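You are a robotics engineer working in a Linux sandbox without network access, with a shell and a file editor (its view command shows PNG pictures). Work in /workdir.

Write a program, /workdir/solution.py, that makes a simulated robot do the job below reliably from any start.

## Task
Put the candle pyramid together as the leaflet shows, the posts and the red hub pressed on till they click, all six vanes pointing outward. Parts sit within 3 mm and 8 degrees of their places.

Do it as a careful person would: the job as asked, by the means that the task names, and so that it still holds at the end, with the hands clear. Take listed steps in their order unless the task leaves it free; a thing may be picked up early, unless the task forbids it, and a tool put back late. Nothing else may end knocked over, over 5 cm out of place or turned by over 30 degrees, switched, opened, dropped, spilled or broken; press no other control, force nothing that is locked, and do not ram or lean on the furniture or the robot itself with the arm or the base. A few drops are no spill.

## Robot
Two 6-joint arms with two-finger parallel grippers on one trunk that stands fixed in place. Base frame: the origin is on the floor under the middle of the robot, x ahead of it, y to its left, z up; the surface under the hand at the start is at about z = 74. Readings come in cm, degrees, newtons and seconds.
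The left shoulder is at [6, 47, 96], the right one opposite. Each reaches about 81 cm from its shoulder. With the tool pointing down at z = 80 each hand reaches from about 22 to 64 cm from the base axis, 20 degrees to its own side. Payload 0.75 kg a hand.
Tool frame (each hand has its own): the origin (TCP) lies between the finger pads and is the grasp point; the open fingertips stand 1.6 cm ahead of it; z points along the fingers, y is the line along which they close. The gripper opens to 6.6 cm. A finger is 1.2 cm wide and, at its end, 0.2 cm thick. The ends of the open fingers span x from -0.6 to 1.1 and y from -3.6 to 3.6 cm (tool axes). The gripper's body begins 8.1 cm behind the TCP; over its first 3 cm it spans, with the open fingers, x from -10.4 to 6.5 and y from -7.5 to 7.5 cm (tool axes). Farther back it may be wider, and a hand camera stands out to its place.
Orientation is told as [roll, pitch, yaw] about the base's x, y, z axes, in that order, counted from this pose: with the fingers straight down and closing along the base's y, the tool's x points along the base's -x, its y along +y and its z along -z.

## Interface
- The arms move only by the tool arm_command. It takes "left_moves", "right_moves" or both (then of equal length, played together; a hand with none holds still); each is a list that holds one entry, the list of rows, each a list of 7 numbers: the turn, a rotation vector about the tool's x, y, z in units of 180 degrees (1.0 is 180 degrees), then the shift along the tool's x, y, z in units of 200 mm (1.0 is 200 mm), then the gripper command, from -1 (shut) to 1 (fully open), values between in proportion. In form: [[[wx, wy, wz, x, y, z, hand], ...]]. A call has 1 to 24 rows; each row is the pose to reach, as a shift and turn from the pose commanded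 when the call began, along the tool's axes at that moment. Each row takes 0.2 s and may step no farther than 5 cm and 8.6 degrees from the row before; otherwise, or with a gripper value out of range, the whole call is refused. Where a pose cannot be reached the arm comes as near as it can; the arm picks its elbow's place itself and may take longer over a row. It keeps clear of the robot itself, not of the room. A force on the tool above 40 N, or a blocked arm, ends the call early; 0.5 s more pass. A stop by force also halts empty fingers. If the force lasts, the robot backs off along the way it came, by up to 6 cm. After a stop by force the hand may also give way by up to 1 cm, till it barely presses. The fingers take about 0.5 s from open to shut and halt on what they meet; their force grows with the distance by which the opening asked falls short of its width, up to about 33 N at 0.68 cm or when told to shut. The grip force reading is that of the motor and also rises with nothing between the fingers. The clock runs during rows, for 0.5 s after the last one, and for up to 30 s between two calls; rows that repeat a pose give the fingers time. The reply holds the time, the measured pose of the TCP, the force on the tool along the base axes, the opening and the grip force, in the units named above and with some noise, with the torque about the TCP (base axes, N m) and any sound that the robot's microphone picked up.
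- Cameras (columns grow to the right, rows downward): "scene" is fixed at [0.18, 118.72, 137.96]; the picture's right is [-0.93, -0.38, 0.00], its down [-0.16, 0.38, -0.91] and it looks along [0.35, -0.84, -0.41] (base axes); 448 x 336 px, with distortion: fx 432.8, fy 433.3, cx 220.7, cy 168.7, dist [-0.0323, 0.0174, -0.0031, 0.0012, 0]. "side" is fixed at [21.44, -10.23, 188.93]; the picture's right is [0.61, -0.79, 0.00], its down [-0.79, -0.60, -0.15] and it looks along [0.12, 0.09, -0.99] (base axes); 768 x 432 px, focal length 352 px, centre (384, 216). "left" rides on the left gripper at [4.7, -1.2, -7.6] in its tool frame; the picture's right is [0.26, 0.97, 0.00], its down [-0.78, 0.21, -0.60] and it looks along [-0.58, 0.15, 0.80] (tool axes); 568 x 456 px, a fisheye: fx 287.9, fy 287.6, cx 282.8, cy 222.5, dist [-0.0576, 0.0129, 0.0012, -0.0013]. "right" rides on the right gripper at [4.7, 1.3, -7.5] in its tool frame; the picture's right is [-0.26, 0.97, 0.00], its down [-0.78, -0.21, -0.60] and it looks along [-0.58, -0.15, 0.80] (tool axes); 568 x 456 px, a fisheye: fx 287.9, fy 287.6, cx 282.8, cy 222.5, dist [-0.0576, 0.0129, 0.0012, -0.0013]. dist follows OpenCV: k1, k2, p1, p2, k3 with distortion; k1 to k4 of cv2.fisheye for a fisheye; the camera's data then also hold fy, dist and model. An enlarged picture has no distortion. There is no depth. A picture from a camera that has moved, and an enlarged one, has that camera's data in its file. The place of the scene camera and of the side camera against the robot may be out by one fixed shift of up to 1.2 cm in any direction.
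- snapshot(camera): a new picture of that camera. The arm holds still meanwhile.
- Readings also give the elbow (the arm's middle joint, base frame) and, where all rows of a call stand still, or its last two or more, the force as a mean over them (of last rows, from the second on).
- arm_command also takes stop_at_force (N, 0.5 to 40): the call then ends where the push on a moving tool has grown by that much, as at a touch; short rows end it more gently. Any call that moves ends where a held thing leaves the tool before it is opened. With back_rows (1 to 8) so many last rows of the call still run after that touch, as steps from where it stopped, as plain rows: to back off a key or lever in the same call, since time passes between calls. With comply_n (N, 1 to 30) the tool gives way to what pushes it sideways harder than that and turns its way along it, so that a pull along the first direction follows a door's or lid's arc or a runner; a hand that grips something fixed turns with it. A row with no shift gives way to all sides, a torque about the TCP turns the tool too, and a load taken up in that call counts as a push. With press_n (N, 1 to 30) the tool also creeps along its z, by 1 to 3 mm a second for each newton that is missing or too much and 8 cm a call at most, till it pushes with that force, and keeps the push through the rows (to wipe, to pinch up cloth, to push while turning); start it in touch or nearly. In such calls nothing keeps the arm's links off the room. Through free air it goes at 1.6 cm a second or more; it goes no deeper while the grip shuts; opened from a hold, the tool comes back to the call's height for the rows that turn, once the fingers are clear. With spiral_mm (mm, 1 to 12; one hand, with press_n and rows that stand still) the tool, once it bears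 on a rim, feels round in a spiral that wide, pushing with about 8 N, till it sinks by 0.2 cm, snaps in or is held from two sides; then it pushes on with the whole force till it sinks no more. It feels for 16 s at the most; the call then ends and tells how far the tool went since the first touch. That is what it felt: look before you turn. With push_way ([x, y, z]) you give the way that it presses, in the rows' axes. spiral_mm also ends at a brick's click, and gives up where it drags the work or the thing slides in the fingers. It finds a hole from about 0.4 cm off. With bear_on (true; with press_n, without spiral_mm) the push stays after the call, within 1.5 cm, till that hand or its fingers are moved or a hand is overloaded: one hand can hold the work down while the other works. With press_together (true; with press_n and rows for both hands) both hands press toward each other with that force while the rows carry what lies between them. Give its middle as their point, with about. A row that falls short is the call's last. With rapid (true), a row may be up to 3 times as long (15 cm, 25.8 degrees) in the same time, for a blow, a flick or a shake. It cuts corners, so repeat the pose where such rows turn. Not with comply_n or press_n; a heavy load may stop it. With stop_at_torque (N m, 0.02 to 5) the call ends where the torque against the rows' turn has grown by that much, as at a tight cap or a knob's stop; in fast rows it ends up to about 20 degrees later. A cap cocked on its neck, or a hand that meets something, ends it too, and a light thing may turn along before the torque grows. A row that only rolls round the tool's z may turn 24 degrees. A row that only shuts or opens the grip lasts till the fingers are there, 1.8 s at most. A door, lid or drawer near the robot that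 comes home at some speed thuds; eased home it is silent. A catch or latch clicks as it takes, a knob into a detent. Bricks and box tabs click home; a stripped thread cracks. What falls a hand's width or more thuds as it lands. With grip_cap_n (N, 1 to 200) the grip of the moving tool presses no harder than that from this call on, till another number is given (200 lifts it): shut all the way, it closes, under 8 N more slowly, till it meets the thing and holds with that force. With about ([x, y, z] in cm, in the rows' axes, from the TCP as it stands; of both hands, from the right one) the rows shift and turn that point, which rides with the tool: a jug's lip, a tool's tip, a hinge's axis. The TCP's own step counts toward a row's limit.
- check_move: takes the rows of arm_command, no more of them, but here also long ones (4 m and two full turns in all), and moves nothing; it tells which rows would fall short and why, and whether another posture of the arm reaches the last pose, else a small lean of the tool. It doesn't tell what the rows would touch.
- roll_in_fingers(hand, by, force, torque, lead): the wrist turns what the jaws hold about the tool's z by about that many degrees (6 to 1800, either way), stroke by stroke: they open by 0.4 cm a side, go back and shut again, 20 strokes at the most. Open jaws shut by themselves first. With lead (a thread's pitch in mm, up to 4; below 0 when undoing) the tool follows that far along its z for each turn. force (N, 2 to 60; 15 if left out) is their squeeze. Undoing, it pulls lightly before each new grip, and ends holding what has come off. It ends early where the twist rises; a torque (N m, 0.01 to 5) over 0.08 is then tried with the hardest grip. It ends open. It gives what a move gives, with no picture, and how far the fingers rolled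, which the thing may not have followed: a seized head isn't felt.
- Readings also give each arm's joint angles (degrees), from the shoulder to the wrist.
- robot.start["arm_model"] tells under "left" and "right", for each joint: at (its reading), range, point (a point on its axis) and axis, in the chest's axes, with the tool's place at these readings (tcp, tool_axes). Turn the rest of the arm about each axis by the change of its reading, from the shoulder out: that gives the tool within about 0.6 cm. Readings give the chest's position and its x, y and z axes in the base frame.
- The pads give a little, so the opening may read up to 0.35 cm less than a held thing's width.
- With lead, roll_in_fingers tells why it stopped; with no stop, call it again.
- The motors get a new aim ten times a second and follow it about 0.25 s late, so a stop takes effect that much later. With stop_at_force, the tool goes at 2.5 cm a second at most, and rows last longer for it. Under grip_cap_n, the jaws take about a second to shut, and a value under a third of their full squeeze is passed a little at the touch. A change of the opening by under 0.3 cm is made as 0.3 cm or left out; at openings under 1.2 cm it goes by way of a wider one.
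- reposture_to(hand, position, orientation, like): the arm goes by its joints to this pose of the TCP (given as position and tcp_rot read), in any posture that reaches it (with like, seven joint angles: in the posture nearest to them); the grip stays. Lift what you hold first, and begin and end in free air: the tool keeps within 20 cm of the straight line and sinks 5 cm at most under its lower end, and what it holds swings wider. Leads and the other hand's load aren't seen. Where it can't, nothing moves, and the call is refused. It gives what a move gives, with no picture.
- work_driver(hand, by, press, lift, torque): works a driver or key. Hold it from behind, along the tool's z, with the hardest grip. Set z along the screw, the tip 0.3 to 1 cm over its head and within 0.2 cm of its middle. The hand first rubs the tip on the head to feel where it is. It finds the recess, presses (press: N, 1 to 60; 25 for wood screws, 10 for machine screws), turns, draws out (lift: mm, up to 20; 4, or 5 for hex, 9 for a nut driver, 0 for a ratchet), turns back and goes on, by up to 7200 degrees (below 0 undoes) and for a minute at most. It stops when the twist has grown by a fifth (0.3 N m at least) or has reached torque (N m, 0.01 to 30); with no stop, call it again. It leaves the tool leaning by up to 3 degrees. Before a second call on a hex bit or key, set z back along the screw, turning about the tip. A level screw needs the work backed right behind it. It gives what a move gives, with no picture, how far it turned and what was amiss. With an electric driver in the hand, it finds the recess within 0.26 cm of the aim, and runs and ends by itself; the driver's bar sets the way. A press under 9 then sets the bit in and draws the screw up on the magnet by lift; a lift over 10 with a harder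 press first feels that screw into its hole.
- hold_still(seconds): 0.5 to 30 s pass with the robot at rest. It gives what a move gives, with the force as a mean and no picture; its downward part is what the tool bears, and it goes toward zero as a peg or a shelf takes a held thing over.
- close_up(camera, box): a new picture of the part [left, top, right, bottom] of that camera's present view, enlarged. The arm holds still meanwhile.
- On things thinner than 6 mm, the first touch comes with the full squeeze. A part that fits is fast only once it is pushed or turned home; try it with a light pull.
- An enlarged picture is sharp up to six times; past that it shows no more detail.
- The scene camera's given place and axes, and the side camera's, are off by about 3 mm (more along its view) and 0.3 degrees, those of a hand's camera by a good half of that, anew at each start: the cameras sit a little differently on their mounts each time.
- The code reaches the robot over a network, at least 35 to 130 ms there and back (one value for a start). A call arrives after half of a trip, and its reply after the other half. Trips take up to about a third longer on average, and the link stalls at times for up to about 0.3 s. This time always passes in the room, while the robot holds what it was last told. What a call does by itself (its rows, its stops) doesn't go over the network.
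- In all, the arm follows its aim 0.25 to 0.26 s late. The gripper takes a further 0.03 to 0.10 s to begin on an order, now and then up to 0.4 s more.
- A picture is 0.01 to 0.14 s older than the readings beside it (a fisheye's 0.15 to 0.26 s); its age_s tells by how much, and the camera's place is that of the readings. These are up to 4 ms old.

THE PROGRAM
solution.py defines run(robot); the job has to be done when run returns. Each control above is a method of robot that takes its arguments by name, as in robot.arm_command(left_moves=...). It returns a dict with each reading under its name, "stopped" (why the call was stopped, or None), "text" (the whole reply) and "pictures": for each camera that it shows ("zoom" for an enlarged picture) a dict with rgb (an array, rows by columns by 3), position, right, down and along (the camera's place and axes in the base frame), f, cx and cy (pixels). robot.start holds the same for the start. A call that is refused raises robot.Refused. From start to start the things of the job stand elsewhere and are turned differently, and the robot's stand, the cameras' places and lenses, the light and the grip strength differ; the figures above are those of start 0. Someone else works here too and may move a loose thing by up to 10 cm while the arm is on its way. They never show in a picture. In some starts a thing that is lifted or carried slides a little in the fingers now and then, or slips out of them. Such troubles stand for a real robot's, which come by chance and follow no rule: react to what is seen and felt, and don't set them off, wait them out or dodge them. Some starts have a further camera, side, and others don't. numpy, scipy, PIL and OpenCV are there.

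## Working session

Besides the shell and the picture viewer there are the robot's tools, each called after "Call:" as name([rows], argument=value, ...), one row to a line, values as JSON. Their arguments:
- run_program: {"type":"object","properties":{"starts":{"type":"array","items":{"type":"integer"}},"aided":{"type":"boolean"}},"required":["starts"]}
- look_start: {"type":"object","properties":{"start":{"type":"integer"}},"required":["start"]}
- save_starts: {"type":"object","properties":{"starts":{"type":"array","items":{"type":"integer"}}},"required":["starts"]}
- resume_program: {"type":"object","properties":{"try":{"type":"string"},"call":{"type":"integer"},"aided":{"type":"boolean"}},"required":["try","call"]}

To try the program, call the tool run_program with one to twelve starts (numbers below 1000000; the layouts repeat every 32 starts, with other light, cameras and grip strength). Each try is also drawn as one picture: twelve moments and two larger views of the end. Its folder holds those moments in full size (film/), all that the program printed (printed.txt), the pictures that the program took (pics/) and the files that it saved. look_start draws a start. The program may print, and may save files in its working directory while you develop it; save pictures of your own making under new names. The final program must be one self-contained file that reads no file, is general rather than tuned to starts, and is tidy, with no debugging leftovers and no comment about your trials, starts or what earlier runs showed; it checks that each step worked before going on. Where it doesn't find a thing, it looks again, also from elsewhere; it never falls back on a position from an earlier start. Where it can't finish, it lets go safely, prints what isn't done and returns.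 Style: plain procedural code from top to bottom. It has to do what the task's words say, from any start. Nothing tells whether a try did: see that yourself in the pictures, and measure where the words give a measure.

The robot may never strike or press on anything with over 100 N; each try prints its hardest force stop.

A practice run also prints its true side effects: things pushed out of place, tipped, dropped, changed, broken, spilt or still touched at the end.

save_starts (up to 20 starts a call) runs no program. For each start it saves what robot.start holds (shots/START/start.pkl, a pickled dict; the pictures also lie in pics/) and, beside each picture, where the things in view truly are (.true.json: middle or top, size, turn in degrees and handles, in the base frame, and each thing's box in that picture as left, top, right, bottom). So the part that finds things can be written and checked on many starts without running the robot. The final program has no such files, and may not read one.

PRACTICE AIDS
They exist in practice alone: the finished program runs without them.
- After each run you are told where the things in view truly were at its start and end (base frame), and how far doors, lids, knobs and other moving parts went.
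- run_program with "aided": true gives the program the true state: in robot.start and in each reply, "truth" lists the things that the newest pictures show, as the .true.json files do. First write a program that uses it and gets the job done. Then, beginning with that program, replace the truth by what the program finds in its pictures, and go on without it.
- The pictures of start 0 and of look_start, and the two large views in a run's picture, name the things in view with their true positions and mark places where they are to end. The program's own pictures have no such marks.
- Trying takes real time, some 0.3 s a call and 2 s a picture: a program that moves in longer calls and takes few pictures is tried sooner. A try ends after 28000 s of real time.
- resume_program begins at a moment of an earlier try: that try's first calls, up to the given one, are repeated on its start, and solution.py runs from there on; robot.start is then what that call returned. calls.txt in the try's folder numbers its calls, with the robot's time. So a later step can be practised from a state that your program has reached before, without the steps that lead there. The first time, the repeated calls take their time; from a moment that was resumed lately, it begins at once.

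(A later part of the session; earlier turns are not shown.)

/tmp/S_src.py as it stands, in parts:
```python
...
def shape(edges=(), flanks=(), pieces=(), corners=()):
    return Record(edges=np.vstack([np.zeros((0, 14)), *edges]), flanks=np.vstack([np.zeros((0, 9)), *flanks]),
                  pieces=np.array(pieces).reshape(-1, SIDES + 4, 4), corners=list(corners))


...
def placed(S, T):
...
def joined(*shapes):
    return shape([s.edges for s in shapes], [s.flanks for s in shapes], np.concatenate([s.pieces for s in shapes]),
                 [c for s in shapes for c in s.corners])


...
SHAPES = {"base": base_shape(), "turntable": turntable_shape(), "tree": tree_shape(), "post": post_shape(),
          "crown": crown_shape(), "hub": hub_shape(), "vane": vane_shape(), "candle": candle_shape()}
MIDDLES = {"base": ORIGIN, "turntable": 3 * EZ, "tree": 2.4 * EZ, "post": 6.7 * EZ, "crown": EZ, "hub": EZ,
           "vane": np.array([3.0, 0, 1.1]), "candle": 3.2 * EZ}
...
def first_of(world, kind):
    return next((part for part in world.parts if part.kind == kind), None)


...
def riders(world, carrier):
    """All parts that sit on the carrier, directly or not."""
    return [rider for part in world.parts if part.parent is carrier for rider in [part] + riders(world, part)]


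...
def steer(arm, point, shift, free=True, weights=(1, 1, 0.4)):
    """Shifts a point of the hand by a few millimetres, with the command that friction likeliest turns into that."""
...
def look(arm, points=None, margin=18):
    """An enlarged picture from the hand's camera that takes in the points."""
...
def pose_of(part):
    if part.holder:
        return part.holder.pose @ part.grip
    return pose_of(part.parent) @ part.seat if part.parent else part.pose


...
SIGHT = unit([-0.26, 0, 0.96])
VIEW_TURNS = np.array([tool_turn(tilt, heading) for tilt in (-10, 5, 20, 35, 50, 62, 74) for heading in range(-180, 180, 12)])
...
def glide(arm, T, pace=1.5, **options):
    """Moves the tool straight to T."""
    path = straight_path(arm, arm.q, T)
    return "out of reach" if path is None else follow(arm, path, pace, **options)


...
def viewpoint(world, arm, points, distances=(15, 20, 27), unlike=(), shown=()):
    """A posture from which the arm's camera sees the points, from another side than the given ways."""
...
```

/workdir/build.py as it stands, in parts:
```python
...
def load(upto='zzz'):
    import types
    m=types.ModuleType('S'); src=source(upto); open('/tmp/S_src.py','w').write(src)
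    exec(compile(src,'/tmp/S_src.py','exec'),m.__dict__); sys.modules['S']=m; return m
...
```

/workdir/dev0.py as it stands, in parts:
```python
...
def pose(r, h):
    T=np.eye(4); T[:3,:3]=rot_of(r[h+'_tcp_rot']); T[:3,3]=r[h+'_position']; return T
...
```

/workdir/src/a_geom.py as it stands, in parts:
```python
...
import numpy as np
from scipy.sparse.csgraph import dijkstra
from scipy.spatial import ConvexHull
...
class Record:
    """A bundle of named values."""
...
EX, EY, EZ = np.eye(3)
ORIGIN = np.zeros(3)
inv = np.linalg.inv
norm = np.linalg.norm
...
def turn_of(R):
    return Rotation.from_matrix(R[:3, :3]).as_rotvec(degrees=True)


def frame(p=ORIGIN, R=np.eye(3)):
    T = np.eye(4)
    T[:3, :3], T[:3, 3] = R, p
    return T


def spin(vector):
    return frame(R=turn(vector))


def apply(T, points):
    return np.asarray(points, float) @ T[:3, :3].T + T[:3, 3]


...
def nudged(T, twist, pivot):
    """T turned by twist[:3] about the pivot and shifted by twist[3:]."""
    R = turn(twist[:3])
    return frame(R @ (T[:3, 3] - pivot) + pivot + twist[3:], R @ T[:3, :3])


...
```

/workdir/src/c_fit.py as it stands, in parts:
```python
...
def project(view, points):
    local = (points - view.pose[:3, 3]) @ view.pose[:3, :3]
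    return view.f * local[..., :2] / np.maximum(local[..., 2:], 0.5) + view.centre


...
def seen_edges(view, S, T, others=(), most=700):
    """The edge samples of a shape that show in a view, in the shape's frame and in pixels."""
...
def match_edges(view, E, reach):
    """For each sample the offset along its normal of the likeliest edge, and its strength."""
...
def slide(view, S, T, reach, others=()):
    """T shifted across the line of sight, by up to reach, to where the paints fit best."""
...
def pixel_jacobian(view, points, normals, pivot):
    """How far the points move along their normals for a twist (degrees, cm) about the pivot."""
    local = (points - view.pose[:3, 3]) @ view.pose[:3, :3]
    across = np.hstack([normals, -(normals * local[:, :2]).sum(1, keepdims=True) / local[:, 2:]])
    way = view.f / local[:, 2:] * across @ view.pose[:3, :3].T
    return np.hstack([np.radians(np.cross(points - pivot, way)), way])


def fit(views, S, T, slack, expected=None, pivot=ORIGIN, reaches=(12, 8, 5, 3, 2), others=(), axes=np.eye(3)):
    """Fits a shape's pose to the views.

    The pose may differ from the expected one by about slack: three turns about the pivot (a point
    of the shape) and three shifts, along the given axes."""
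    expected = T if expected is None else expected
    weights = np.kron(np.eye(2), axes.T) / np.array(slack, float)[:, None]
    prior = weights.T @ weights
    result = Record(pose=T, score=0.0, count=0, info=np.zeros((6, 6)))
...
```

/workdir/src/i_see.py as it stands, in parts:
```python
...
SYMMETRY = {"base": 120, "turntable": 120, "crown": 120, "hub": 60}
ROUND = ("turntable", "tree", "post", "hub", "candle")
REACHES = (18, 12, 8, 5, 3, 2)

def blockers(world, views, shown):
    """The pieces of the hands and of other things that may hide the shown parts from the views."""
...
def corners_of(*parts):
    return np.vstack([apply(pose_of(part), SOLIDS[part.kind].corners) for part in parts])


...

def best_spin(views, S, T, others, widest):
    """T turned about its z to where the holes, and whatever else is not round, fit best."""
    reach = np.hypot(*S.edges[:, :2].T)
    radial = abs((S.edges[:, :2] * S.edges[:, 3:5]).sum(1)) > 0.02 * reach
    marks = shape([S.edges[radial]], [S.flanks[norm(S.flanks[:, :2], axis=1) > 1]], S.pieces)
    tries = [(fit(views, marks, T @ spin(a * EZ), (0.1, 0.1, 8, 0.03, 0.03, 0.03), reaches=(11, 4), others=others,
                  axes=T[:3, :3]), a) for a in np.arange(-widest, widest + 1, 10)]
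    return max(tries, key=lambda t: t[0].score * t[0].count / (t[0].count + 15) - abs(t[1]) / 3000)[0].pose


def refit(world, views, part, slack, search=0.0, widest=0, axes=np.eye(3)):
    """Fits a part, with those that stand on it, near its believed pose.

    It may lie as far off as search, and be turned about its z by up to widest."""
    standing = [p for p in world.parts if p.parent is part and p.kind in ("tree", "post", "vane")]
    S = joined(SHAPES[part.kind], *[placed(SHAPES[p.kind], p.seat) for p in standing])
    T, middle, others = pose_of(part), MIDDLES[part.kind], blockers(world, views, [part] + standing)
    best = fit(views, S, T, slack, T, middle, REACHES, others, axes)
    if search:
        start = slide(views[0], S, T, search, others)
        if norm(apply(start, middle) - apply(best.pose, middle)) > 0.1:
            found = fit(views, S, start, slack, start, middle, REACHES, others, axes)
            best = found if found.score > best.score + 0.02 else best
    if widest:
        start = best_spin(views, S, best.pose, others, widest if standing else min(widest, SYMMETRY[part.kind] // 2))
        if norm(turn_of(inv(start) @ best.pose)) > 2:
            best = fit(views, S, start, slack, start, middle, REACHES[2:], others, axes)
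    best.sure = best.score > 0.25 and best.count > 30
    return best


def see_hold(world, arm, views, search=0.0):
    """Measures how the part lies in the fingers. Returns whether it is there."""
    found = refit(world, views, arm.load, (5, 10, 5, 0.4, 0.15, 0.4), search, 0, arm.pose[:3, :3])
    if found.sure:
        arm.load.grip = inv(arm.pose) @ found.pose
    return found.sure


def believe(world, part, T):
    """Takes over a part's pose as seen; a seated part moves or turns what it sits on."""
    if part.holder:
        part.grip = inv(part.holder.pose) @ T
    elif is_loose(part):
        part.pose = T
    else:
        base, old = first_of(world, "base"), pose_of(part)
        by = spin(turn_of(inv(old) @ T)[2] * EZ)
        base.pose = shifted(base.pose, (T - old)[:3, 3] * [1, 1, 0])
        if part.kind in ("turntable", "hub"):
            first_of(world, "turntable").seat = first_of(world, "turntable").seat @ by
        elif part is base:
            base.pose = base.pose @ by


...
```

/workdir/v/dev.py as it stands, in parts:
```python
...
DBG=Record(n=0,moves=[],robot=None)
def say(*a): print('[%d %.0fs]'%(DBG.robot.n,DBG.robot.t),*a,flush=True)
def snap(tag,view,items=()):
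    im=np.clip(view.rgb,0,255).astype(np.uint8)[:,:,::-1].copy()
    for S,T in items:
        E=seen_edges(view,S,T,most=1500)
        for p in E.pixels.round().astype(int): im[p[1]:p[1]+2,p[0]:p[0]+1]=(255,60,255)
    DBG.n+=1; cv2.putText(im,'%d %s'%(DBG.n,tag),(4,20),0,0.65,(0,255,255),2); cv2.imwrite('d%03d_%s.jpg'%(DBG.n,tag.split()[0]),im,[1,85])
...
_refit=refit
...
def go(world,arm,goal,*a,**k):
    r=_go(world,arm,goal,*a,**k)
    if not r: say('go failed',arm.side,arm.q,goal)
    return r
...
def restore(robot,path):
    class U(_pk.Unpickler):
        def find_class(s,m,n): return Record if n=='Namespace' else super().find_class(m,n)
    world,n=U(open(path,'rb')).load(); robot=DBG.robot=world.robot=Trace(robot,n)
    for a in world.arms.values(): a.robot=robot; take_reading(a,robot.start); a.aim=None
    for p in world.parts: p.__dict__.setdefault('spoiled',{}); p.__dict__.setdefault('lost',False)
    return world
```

View /workdir/v/a.png

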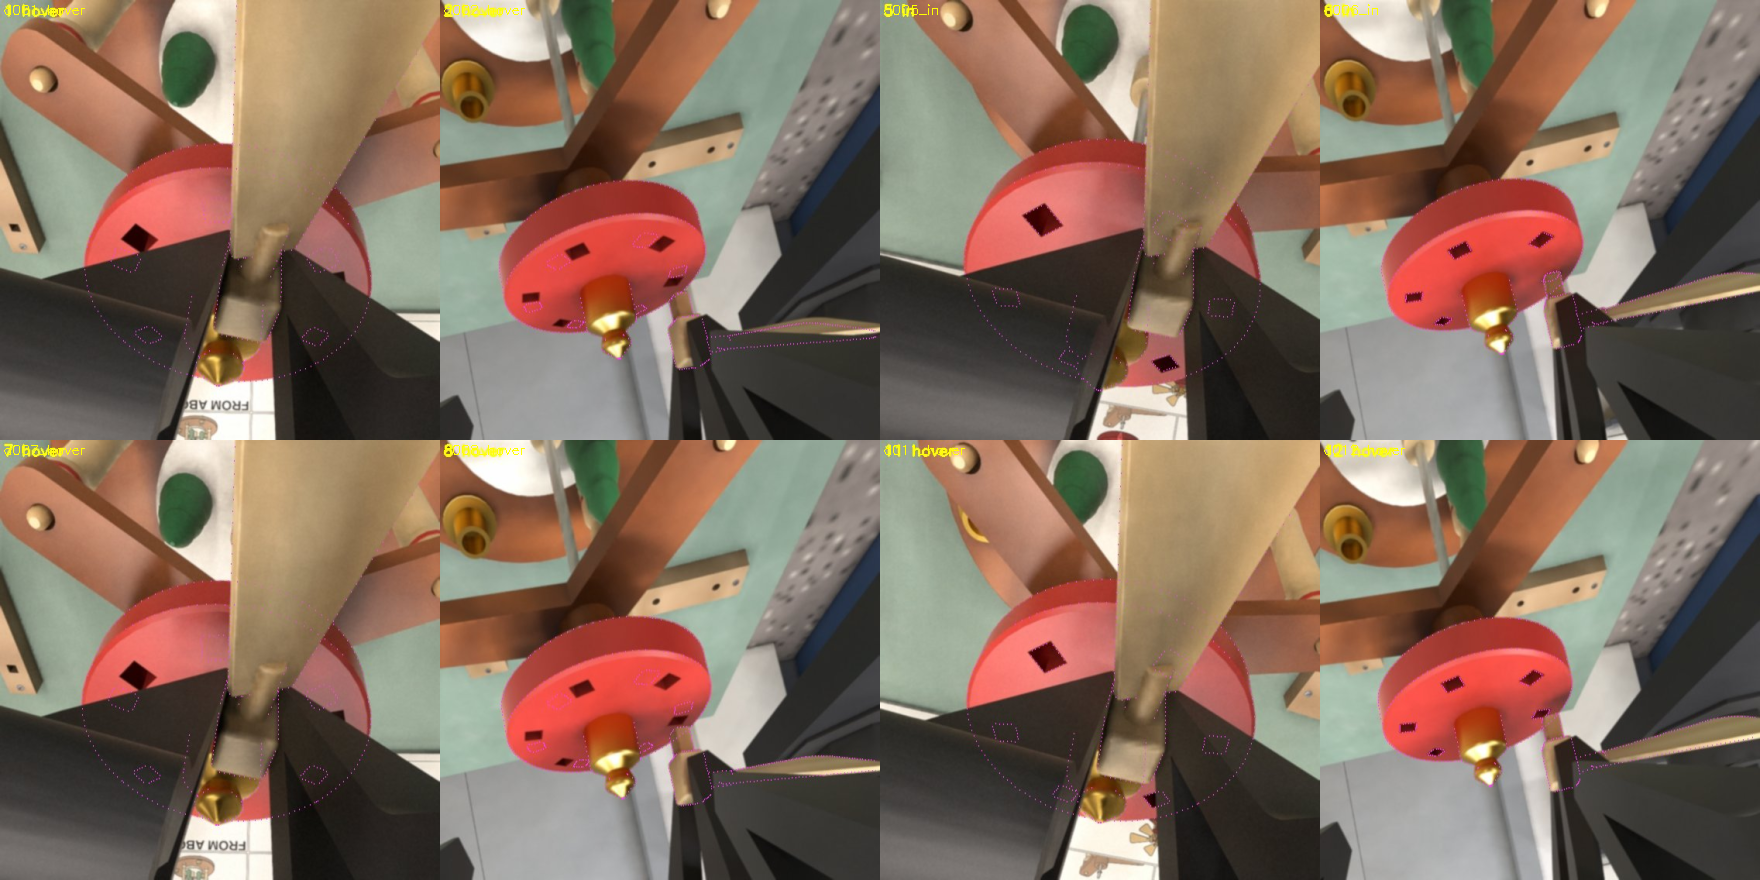

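```bash
cd /workdir && python3 - <<'EOF'
s=open('src/c_fit.py').read()
old=s[s.index('def fit(views'):]
new='''def guess(S, T, slack, pivot=ORIGIN, others=(), axes=np.eye(3)):
    """A shape whose pose may differ from T by about slack.

    That is three turns about the pivot, a point of the shape, and three shifts, along the given axes."""
    weights = np.kron(np.eye(2), axes.T) / np.array(slack, float)[:, None]
    return Record(shape=S, pose=T, expected=T, prior=weights.T @ weights, pivot=pivot, others=others,
                  agree=np.zeros(0), score=0.0, count=0, info=np.zeros((6, 6)))


def fit(views, guesses, reaches=(18, 12, 8, 5, 3, 2), view_slack=(1e-3,) * 6):
    """Fits the guesses to the views, of which all but the first may be off by view_slack. Returns the first guess."""
    middle = apply(guesses[0].pose, guesses[0].pivot)
    cameras = [guess(None, view.pose, view_slack, apply(inv(view.pose), middle)) for view in views[1:]]
    unknowns = guesses + cameras
    for reach in reaches:
        matches = []
        for k, g in enumerate(guesses):
            for n, view in enumerate(views):
                E = seen_edges(view, g.shape, g.pose, g.others)
                if len(E.points) >= 6:
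                    E.owner, E.view, E.grain = k, n, max(1, view.f / norm(apply(g.pose, g.pivot) - view.pose[:3, 3]) / 36)
                    offset, E.strength = match_edges(view, E, round(reach * E.grain))
                    E.goal = E.pixels + offset[:, None] * E.normals
                    matches.append(E)
        for width in (0.8 * reach, 0.5 * reach, max(0.3 * reach, 0.8)):
            centres = [apply(u.pose, u.pivot) for u in unknowns]
            info, pull = np.zeros((6 * len(unknowns),) * 2), np.zeros(6 * len(unknowns))
            for E in matches:
                view, points = views[E.view], apply(guesses[E.owner].pose, E.points)
                E.miss = ((E.goal - project(view, points)) * E.normals).sum(1) / E.grain
                J = np.zeros((len(points), len(unknowns), 6))
                J[:, E.owner] = pixel_jacobian(view, points, E.normals, centres[E.owner])
                if E.view:
                    J[:, len(guesses) + E.view - 1] = -pixel_jacobian(view, points, E.normals, centres[len(guesses) + E.view - 1])
                J = J.reshape(len(points), -1) / E.grain
                weight = E.strength / (1 + (E.miss / width) ** 2) ** 2 / (4 * width ** 2)
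                info += J.T @ (J * weight[:, None])
                pull += J.T @ (weight * E.miss)
            pull += np.concatenate([u.prior @ np.r_[turn_of(u.expected @ inv(u.pose)), apply(u.expected, u.pivot) - centre]
                                    for u, centre in zip(unknowns, centres)])
            twists = np.linalg.solve(info + block_diag(*[u.prior for u in unknowns]), pull).reshape(-1, 6)
            for u, twist, centre in zip(unknowns, twists, centres):
                u.pose = nudged(u.pose, twist, centre)
            for view, camera in zip(views[1:], cameras):
                view.pose = camera.pose
    for k, g in enumerate(guesses):
        g.agree = np.concatenate([[]] + [np.minimum(1.6 * E.strength, 1) * np.exp(-(E.miss / 2) ** 2)
                                         for E in matches if E.owner == k])
        g.count, g.info = len(g.agree), info[6 * k:6 * k + 6, 6 * k:6 * k + 6]
        g.score = g.agree.sum() / (g.count + 5)
    return guesses[0]
'''
s=s.replace(old,new); open('src/c_fit.py','w').write(s)
s=open('src/a_geom.py').read()
s=s.replace("from scipy.sparse","from scipy.linalg import block_diag\nfrom scipy.sparse"); open('src/a_geom.py','w').write(s)
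s=open('src/i_see.py').read()
old=s[s.index('def best_spin'):s.index('def believe')]
new='''def best_spin(views, S, T, others, widest):
    """T turned about its z to where the holes, and whatever else is not round, fit best."""
    radial = abs((S.edges[:, :2] * S.edges[:, 3:5]).sum(1)) > 0.02 * norm(S.edges[:, :2], axis=1)
    marks = shape([S.edges[radial]], [S.flanks[norm(S.flanks[:, :2], axis=1) > 1]], S.pieces)
    angles = np.arange(-widest, widest + 1, 10)
    tries = [fit(views, [guess(marks, T @ spin(a * EZ), (0.1, 0.1, 8, 0.03, 0.03, 0.03), ORIGIN, others, T[:3, :3])], (11, 4))
             for a in angles]
    return tries[np.argmax([(t.agree - 0.4).sum() - abs(a) / 60 for t, a in zip(tries, angles)])].pose


def guess_for(world, views, part, slack):
    """A part in its believed pose, with those that stand on it."""
    standing = [p for p in world.parts if p.parent is part and p.kind in ("tree", "post", "vane")]
    S = joined(SHAPES[part.kind], *[placed(SHAPES[p.kind], p.seat) for p in standing])
    axes = part.holder.pose[:3, :3] if part.holder else np.eye(3)
    return guess(S, pose_of(part), slack, MIDDLES[part.kind], blockers(world, views, [part] + standing), axes)


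def restarted(g, T):
    return Record(**{**vars(g), "pose": T, "expected": T})


def refit(world, views, part, slack, search=0.0, widest=0):
    """Fits a part near its believed pose. It may lie as far off as search, and be turned about its z by widest."""
    best = fit(views, [guess_for(world, views, part, slack)])
    if search:
        start = slide(views[0], best.shape, best.expected, search, best.others)
        if norm(apply(start, best.pivot) - apply(best.pose, best.pivot)) > 0.1:
            found = fit(views, [restarted(best, start)])
            best = found if found.score > best.score + 0.02 else best
    if widest:
        widest = widest if riders(world, part) else min(widest, SYMMETRY[part.kind] // 2)
        start = best_spin(views, best.shape, best.pose, best.others, widest)
        if norm(turn_of(inv(start) @ best.pose)) > 2:
            best = fit(views, [restarted(best, start)], (8, 5, 3, 2))
    best.sure = best.score > 0.25 and best.count > 20
    return best


def see_hold(world, arm, views, search=0.0):
    """Measures how the part lies in the fingers. Returns whether it is there."""
    found = refit(world, views, arm.load, HOLD_SLACK, search)
    if found.sure:
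        arm.load.grip = inv(arm.pose) @ found.pose
    return found.sure


'''
s=s.replace(old,new).replace('REACHES = (18, 12, 8, 5, 3, 2)','HOLD_SLACK = (3, 10, 3, 0.4, 0.15, 0.4)')
open('src/i_see.py','w').write(s)
EOF
cat > v/run12.py <<'EOF'
def run(robot):
    global VIEW_TURNS
    W=restore(robot,'/workdir/runs/023_start0/c6.pkl'); L,R=W.arms.values(); hub=first_of(W,'hub'); part=L.load; seat=W.seat
    z=(VIEW_TURNS@SIGHT)[:,2]; VIEW_TURNS=VIEW_TURNS[(z<-0.3)&(z>-0.65)]
    pts=np.vstack([corners_of(hub),apply(pose_of(hub)@seat,[[0,0,0],[0,0,2],[0,0,4]])])
    go(W,R,viewpoint(W,R,pts,(15,18),[],[hub]),6.6)
    tip=np.array([0,0,-1.2]); goal=pose_of(hub)@seat
    tool=lambda h: goal@frame(h*EZ)@inv(part.grip)
    err=lambda: goal[:3,:3].T@(apply(pose_of(part),tip)-goal[:3,3])
    def step(h,free=True,off=ORIGIN):
        steer(L,apply(pose_of(part),tip),goal[:3,:3]@(h*EZ+off-err()),free); return '(%2.0f %2.0f|%3.0f)'%tuple(100*err())
    def measure(tag,use=True,widest=0):
        nonlocal goal
        pts=np.vstack([corners_of(hub),apply(pose_of(part),[[0,0,2],[4,0,1]])]); u=look(R,pts,15); v=look(L,pts,25)
        h=_refit(W,[u],hub,(1,1,8,.5,.5,.4),1,widest); D=turn_of(inv(pose_of(hub))@h.pose)
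        first_of(W,'turntable').seat=first_of(W,'turntable').seat@spin(D[2]*EZ); u.pose=pose_of(hub)@inv(h.pose)@u.pose
        gs=[guess_for(W,[v,u],hub,(1,1,2,.4,.4,.4)),guess_for(W,[v,u],part,HOLD_SLACK)]; fit([v,u],gs,view_slack=(1,1,1,.3,.3,.3)); f,k=gs
        F=inv(f.pose@seat)@k.pose; G=inv(L.pose)@k.pose@inv(part.grip)
        for x in (v,u): snap(tag,x,[(SHAPES['hub'],f.pose),(SHAPES['vane'],k.pose)])
        say(tag,'d%d'%DBG.n,'read',(100*err()).round(),'seen %.2f %.2f'%(f.score,k.score),(100*apply(F,tip)).round(),turn_of(F).round(1),'hub',D.round(1),'grip',turn_of(G).round(1))
        if use: goal=f.pose@seat; part.grip=inv(L.pose)@k.pose
    glide(L,tool(2.2),0.8); measure('hover',True,20)
    for n in range(9):
        glide(L,tool(1.9),0.6)
        measure('hover',True,10)
        out=[step(0.45),step(0.25)]
        for i in range(4):
            if norm(err()[:2])<0.05 and err()[2]<0.3: break
            out.append(step(0.15))
        out+=[step(-0.15,False),step(-0.5,False)]; say(*out)
        measure('in',False)
EOF
python3 build.py v/dev.py v/run12.py
```

```text
1617 lines
```

Call:
resume_program(try="023_start0", call=305)

```text
start 0: the program ran to its end; ended at 564 s after 102 calls; force stops 0; side effects: pyramid vane2 is still touched; picture: runs/025_start0/film.png
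truly, at the start (base frame, cm): pyramid base middle [46.3, 4.2, 75.9], turned -7.0 degrees; turntable middle [55.0, 23.2, 84.2], turned -90.0 degrees; fir tree middle [29.5, 32.2, 77.4], turned 118.0 degrees; candle middle [33.5, -26.3, 77.7], turned -90.0 degrees; fir tree middle [40.9, 40.5, 77.4], turned -98.0 degrees; candle middle [33.5, -31.8, 77.7], turned -90.0 degrees; fir tree middle [40.3, 27.7, 77.4], turned 133.0 degrees; candle middle [33.5, -37.3, 77.7], turned -90.0 degrees; three-armed crown middle [55.0, 39.9, 75.3], turned -38.0 degrees; vane middle [49.1, -29.4, 75.4], turned -108.0 degrees; vane middle [44.6, -16.3, 75.1], turned 153.0 degrees; vane middle [49.0, -40.6, 75.1], turned -92.0 degrees; vane middle [37.3, -45.5, 75.1], turned -57.0 degrees; vane middle [65.6, -26.7, 75.1], turned -35.0 degrees; vane middle [69.6, -38.9, 75.1], turned -92.0 degrees; post middle [36.0, 41.7, 82.4], turned -90.0 degrees
truly, at the end (base frame, cm): pyramid base middle [46.3, 4.2, 75.9], turned -7.0 degrees; turntable middle [46.3, 4.3, 85.3], turned -105.0 degrees; fir tree middle [44.0, 6.6, 80.8], turned 31.0 degrees; candle middle [33.5, -26.3, 77.7], turned -90.0 degrees; fir tree middle [48.7, 47.5, 75.2], turned -32.0 degrees; candle middle [33.5, -31.8, 77.7], turned -90.0 degrees; fir tree middle [45.5, 1.0, 80.8], turned 50.0 degrees; candle middle [33.5, -37.3, 77.7], turned -90.0 degrees; three-armed crown middle [45.3, 2.9, 91.2], turned -127.0 degrees; vane middle [49.1, -29.4, 75.4], turned -108.0 degrees; vane middle [44.6, -16.3, 75.1], turned 153.0 degrees; vane middle [39.5, 6.5, 96.6], turned 163.0 degrees; vane middle [37.3, -45.5, 75.1], turned -57.0 degrees; vane middle [65.6, -26.7, 75.1], turned -35.0 degrees; vane middle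 [69.6, -38.9, 75.1], turned -92.0 degrees; post middle [42.0, -1.6, 83.3], turned -70.0 degrees
 17) (-2  5|  1) (-1  4|-31)
[335 500s] in d10 read [ -1.   4. -31.] seen 0.75 0.83 [ -1.   5. -30.] [ 0.6 -0.4  0. ] hub [-0.2  0.   0.3] grip [ 0.6  0.3 -0. ]
[338 502s] hover d12 read [ 6.  6. 95.] seen 0.76 0.78 [ 5.  5. 95.] [ 0.5 -0.2 -0.4] hub [-0.2  0.  -0.4] grip [0.2 0.2 0. ]
[343 509s] (-0  4| 38) (-2  5| 19) (-2  4| 21) (-1  7|-13) (-1  1|-62)
[345 509s] in d14 read [ -1.   1. -62.] seen 0.74 0.81 [  2.   4. -59.] [ 1.3  0.2 -1. ] hub [-0.2  0.   0.3] grip [ 0.4  0.  -0. ]
[348 511s] hover d16 read [ 8.  7. 53.] seen 0.78 0.80 [10. 14. 53.] [-0.  -0.1  1.4] hub [-0.2  0.  -1.4] grip [0.2 0.  0.1]
[354 519s] (-4 -6| 56) (-9 -2| 48) (-8 -0| 13) (-4 -2| 11) ( 2 -4|-29) (-3 -0|-44)
[356 519s] in d18 read [ -3.  -0. -44.] seen 0.74 0.82 [ -1.   5. -42.] [ 0.3 -0.   1.7] hub [-0.2 -0.  -0.4] grip [ 0.3 -0.1  0. ]
[359 521s] hover d20 read [ 10. -11.  57.] seen 0.77 0.76 [ 8. -4. 56.] [-0.7 -0.2  1.1] hub [-0.2 -0.  -0.4] grip [-0.3 -0.2  0. ]
[364 528s] ( 9 13| 37) ( 3  0| 37) ( 3  1|  1) (-4  5|  3) ( 0  1|-48)
[366 528s] in d22 read [  0.   1. -48.] seen 0.73 0.81 [ -2.   4. -43.] [0.7 0.3 0.3] hub [-0.2  0.   0. ] grip [ 0.6  0.1 -0.1]
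[369 529s] hover d24 read [  7. -11.  86.] seen 0.77 0.77 [  5. -11.  85.] [ 0.  -0.5  0.4] hub [-0.2  0.  -0.4] grip [0.  0.3 0. ]
[374 536s] (-8 -1| 84) (-6 -4| 47) ( 2 -3| 18) ( 3 -4| -4) (-6  4|-25)
[376 536s] in d26 read [ -6.   4. -25.] seen 0.76 0.82 [ -2.   6. -21.] [0.8 0.1 0.6] hub [-0.2 -0.1 -0. ] grip [ 0.5 -0.2 -0.1]
[379 538s] hover d28 read [ 15. -15.  60.] seen 0.76 0.77 [16. -9. 60.] [-0.3  0.3  0.6] hub [-0.2  0.  -0.7] grip [-0.1 -0.2  0.1]
[386 548s] (-9 12| 59) ( 7 -7| -5) ( 4 -5| -3) ( 1 -6|  0) ( 0 -2|  5) (-1  1|-15) ( 6 -2|-60)
[388 548s] in d30 read [  6.  -2. -60.] seen 0.73 0.82 [  1.   3. -58.] [1.  1.1 0.4] hub [-0.2  0.1 -0.3] grip [ 0.6  0.  -0.1]
[391 549s] hover d32 read [ 3.  5. 83.] seen 0.77 0.79 [ 1.  6. 82.] [0.  0.4 0.2] hub [-0.2  0.  -0. ] grip [ 0.  -0.1 -0. ]
[396 556s] ( 5  2| 34) (-1  6| 27) (-1  5| 26) ( 2 -5|-27) ( 7 -8|-80)
[398 556s] in d34 read [  7.  -8. -80.] seen 0.73 0.81 [  1.   4. -76.] [ 0.6 -0.3  1.3] hub [-0.1  0.2 -0.9] grip [ 0.6  0.3 -0.1]
[401 558s] hover d36 read [-8. -5. 68.] seen 0.77 0.76 [-9.  6. 68.] [-0.1  0.   2.1] hub [-0.2  0.  -0.8] grip [-0.   0.1 -0. ]
[405 563s] (-7 -9| 50) ( 4  0| 20) ( 5  1| -5) (10 -5|-79)
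[407 563s] in d38 read [ 10.  -5. -79.] seen 0.74 0.81 [  1.   4. -73.] [ 0.3 -0.9  2. ] hub [-0.1  0.3 -0.2] grip [ 0.7  0.2 -0.1]
```

```bash
cd /workdir && head -9 runs/025_start0/printed.txt | cut -c1-200
```

```text
[313 480s] hover d2 read [14. -5. 66.] seen 0.77 0.78 [16. -7. 59.] [-0.6  0.3 -0.2] hub [-0.2  0.   0.1] grip [-0.2 -0.4  0.4]
[316 482s] hover d4 read [-7. -0. 73.] seen 0.77 0.79 [-9.  3. 76.] [ 0.2  0.3 -0.2] hub [-0.2  0.   0. ] grip [ 0.  -0.2  0.1]
[320 488s] (-15  9| 47) (-3  1| 12) (-1  1|-21) (-4  4|-40)
[322 488s] in d6 read [ -4.   4. -40.] seen 0.74 0.83 [ -2.   5. -39.] [ 0.8 -0.  -0.2] hub [-0.2  0.   0. ] grip [ 0.6  0.1 -0. ]
[325 490s] hover d8 read [ 4.  2. 67.] seen 0.76 0.78 [-2.  7. 67.] [-0.  -0.1  0.5] hub [-0.2  0.  -0.6] grip [0.  0.  0.1]
[333 500s] ( 6  2| 30) (-3 10| 31) ( 4  6| 14) ( 3  5| 14) ( 3  5| 15) ( 2  4| 17) (-2  5|  1) (-1  4|-31)
[335 500s] in d10 read [ -1.   4. -31.] seen 0.75 0.83 [ -1.   5. -30.] [ 0.6 -0.4  0. ] hub [-0.2  0.   0.3] grip [ 0.6  0.3 -0. ]
[338 502s] hover d12 read [ 6.  6. 95.] seen 0.76 0.78 [ 5.  5. 95.] [ 0.5 -0.2 -0.4] hub [-0.2  0.  -0.4] grip [0.2 0.2 0. ]
[343 509s] (-0  4| 38) (-2  5| 19) (-2  4| 21) (-1  7|-13) (-1  1|-62)
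```

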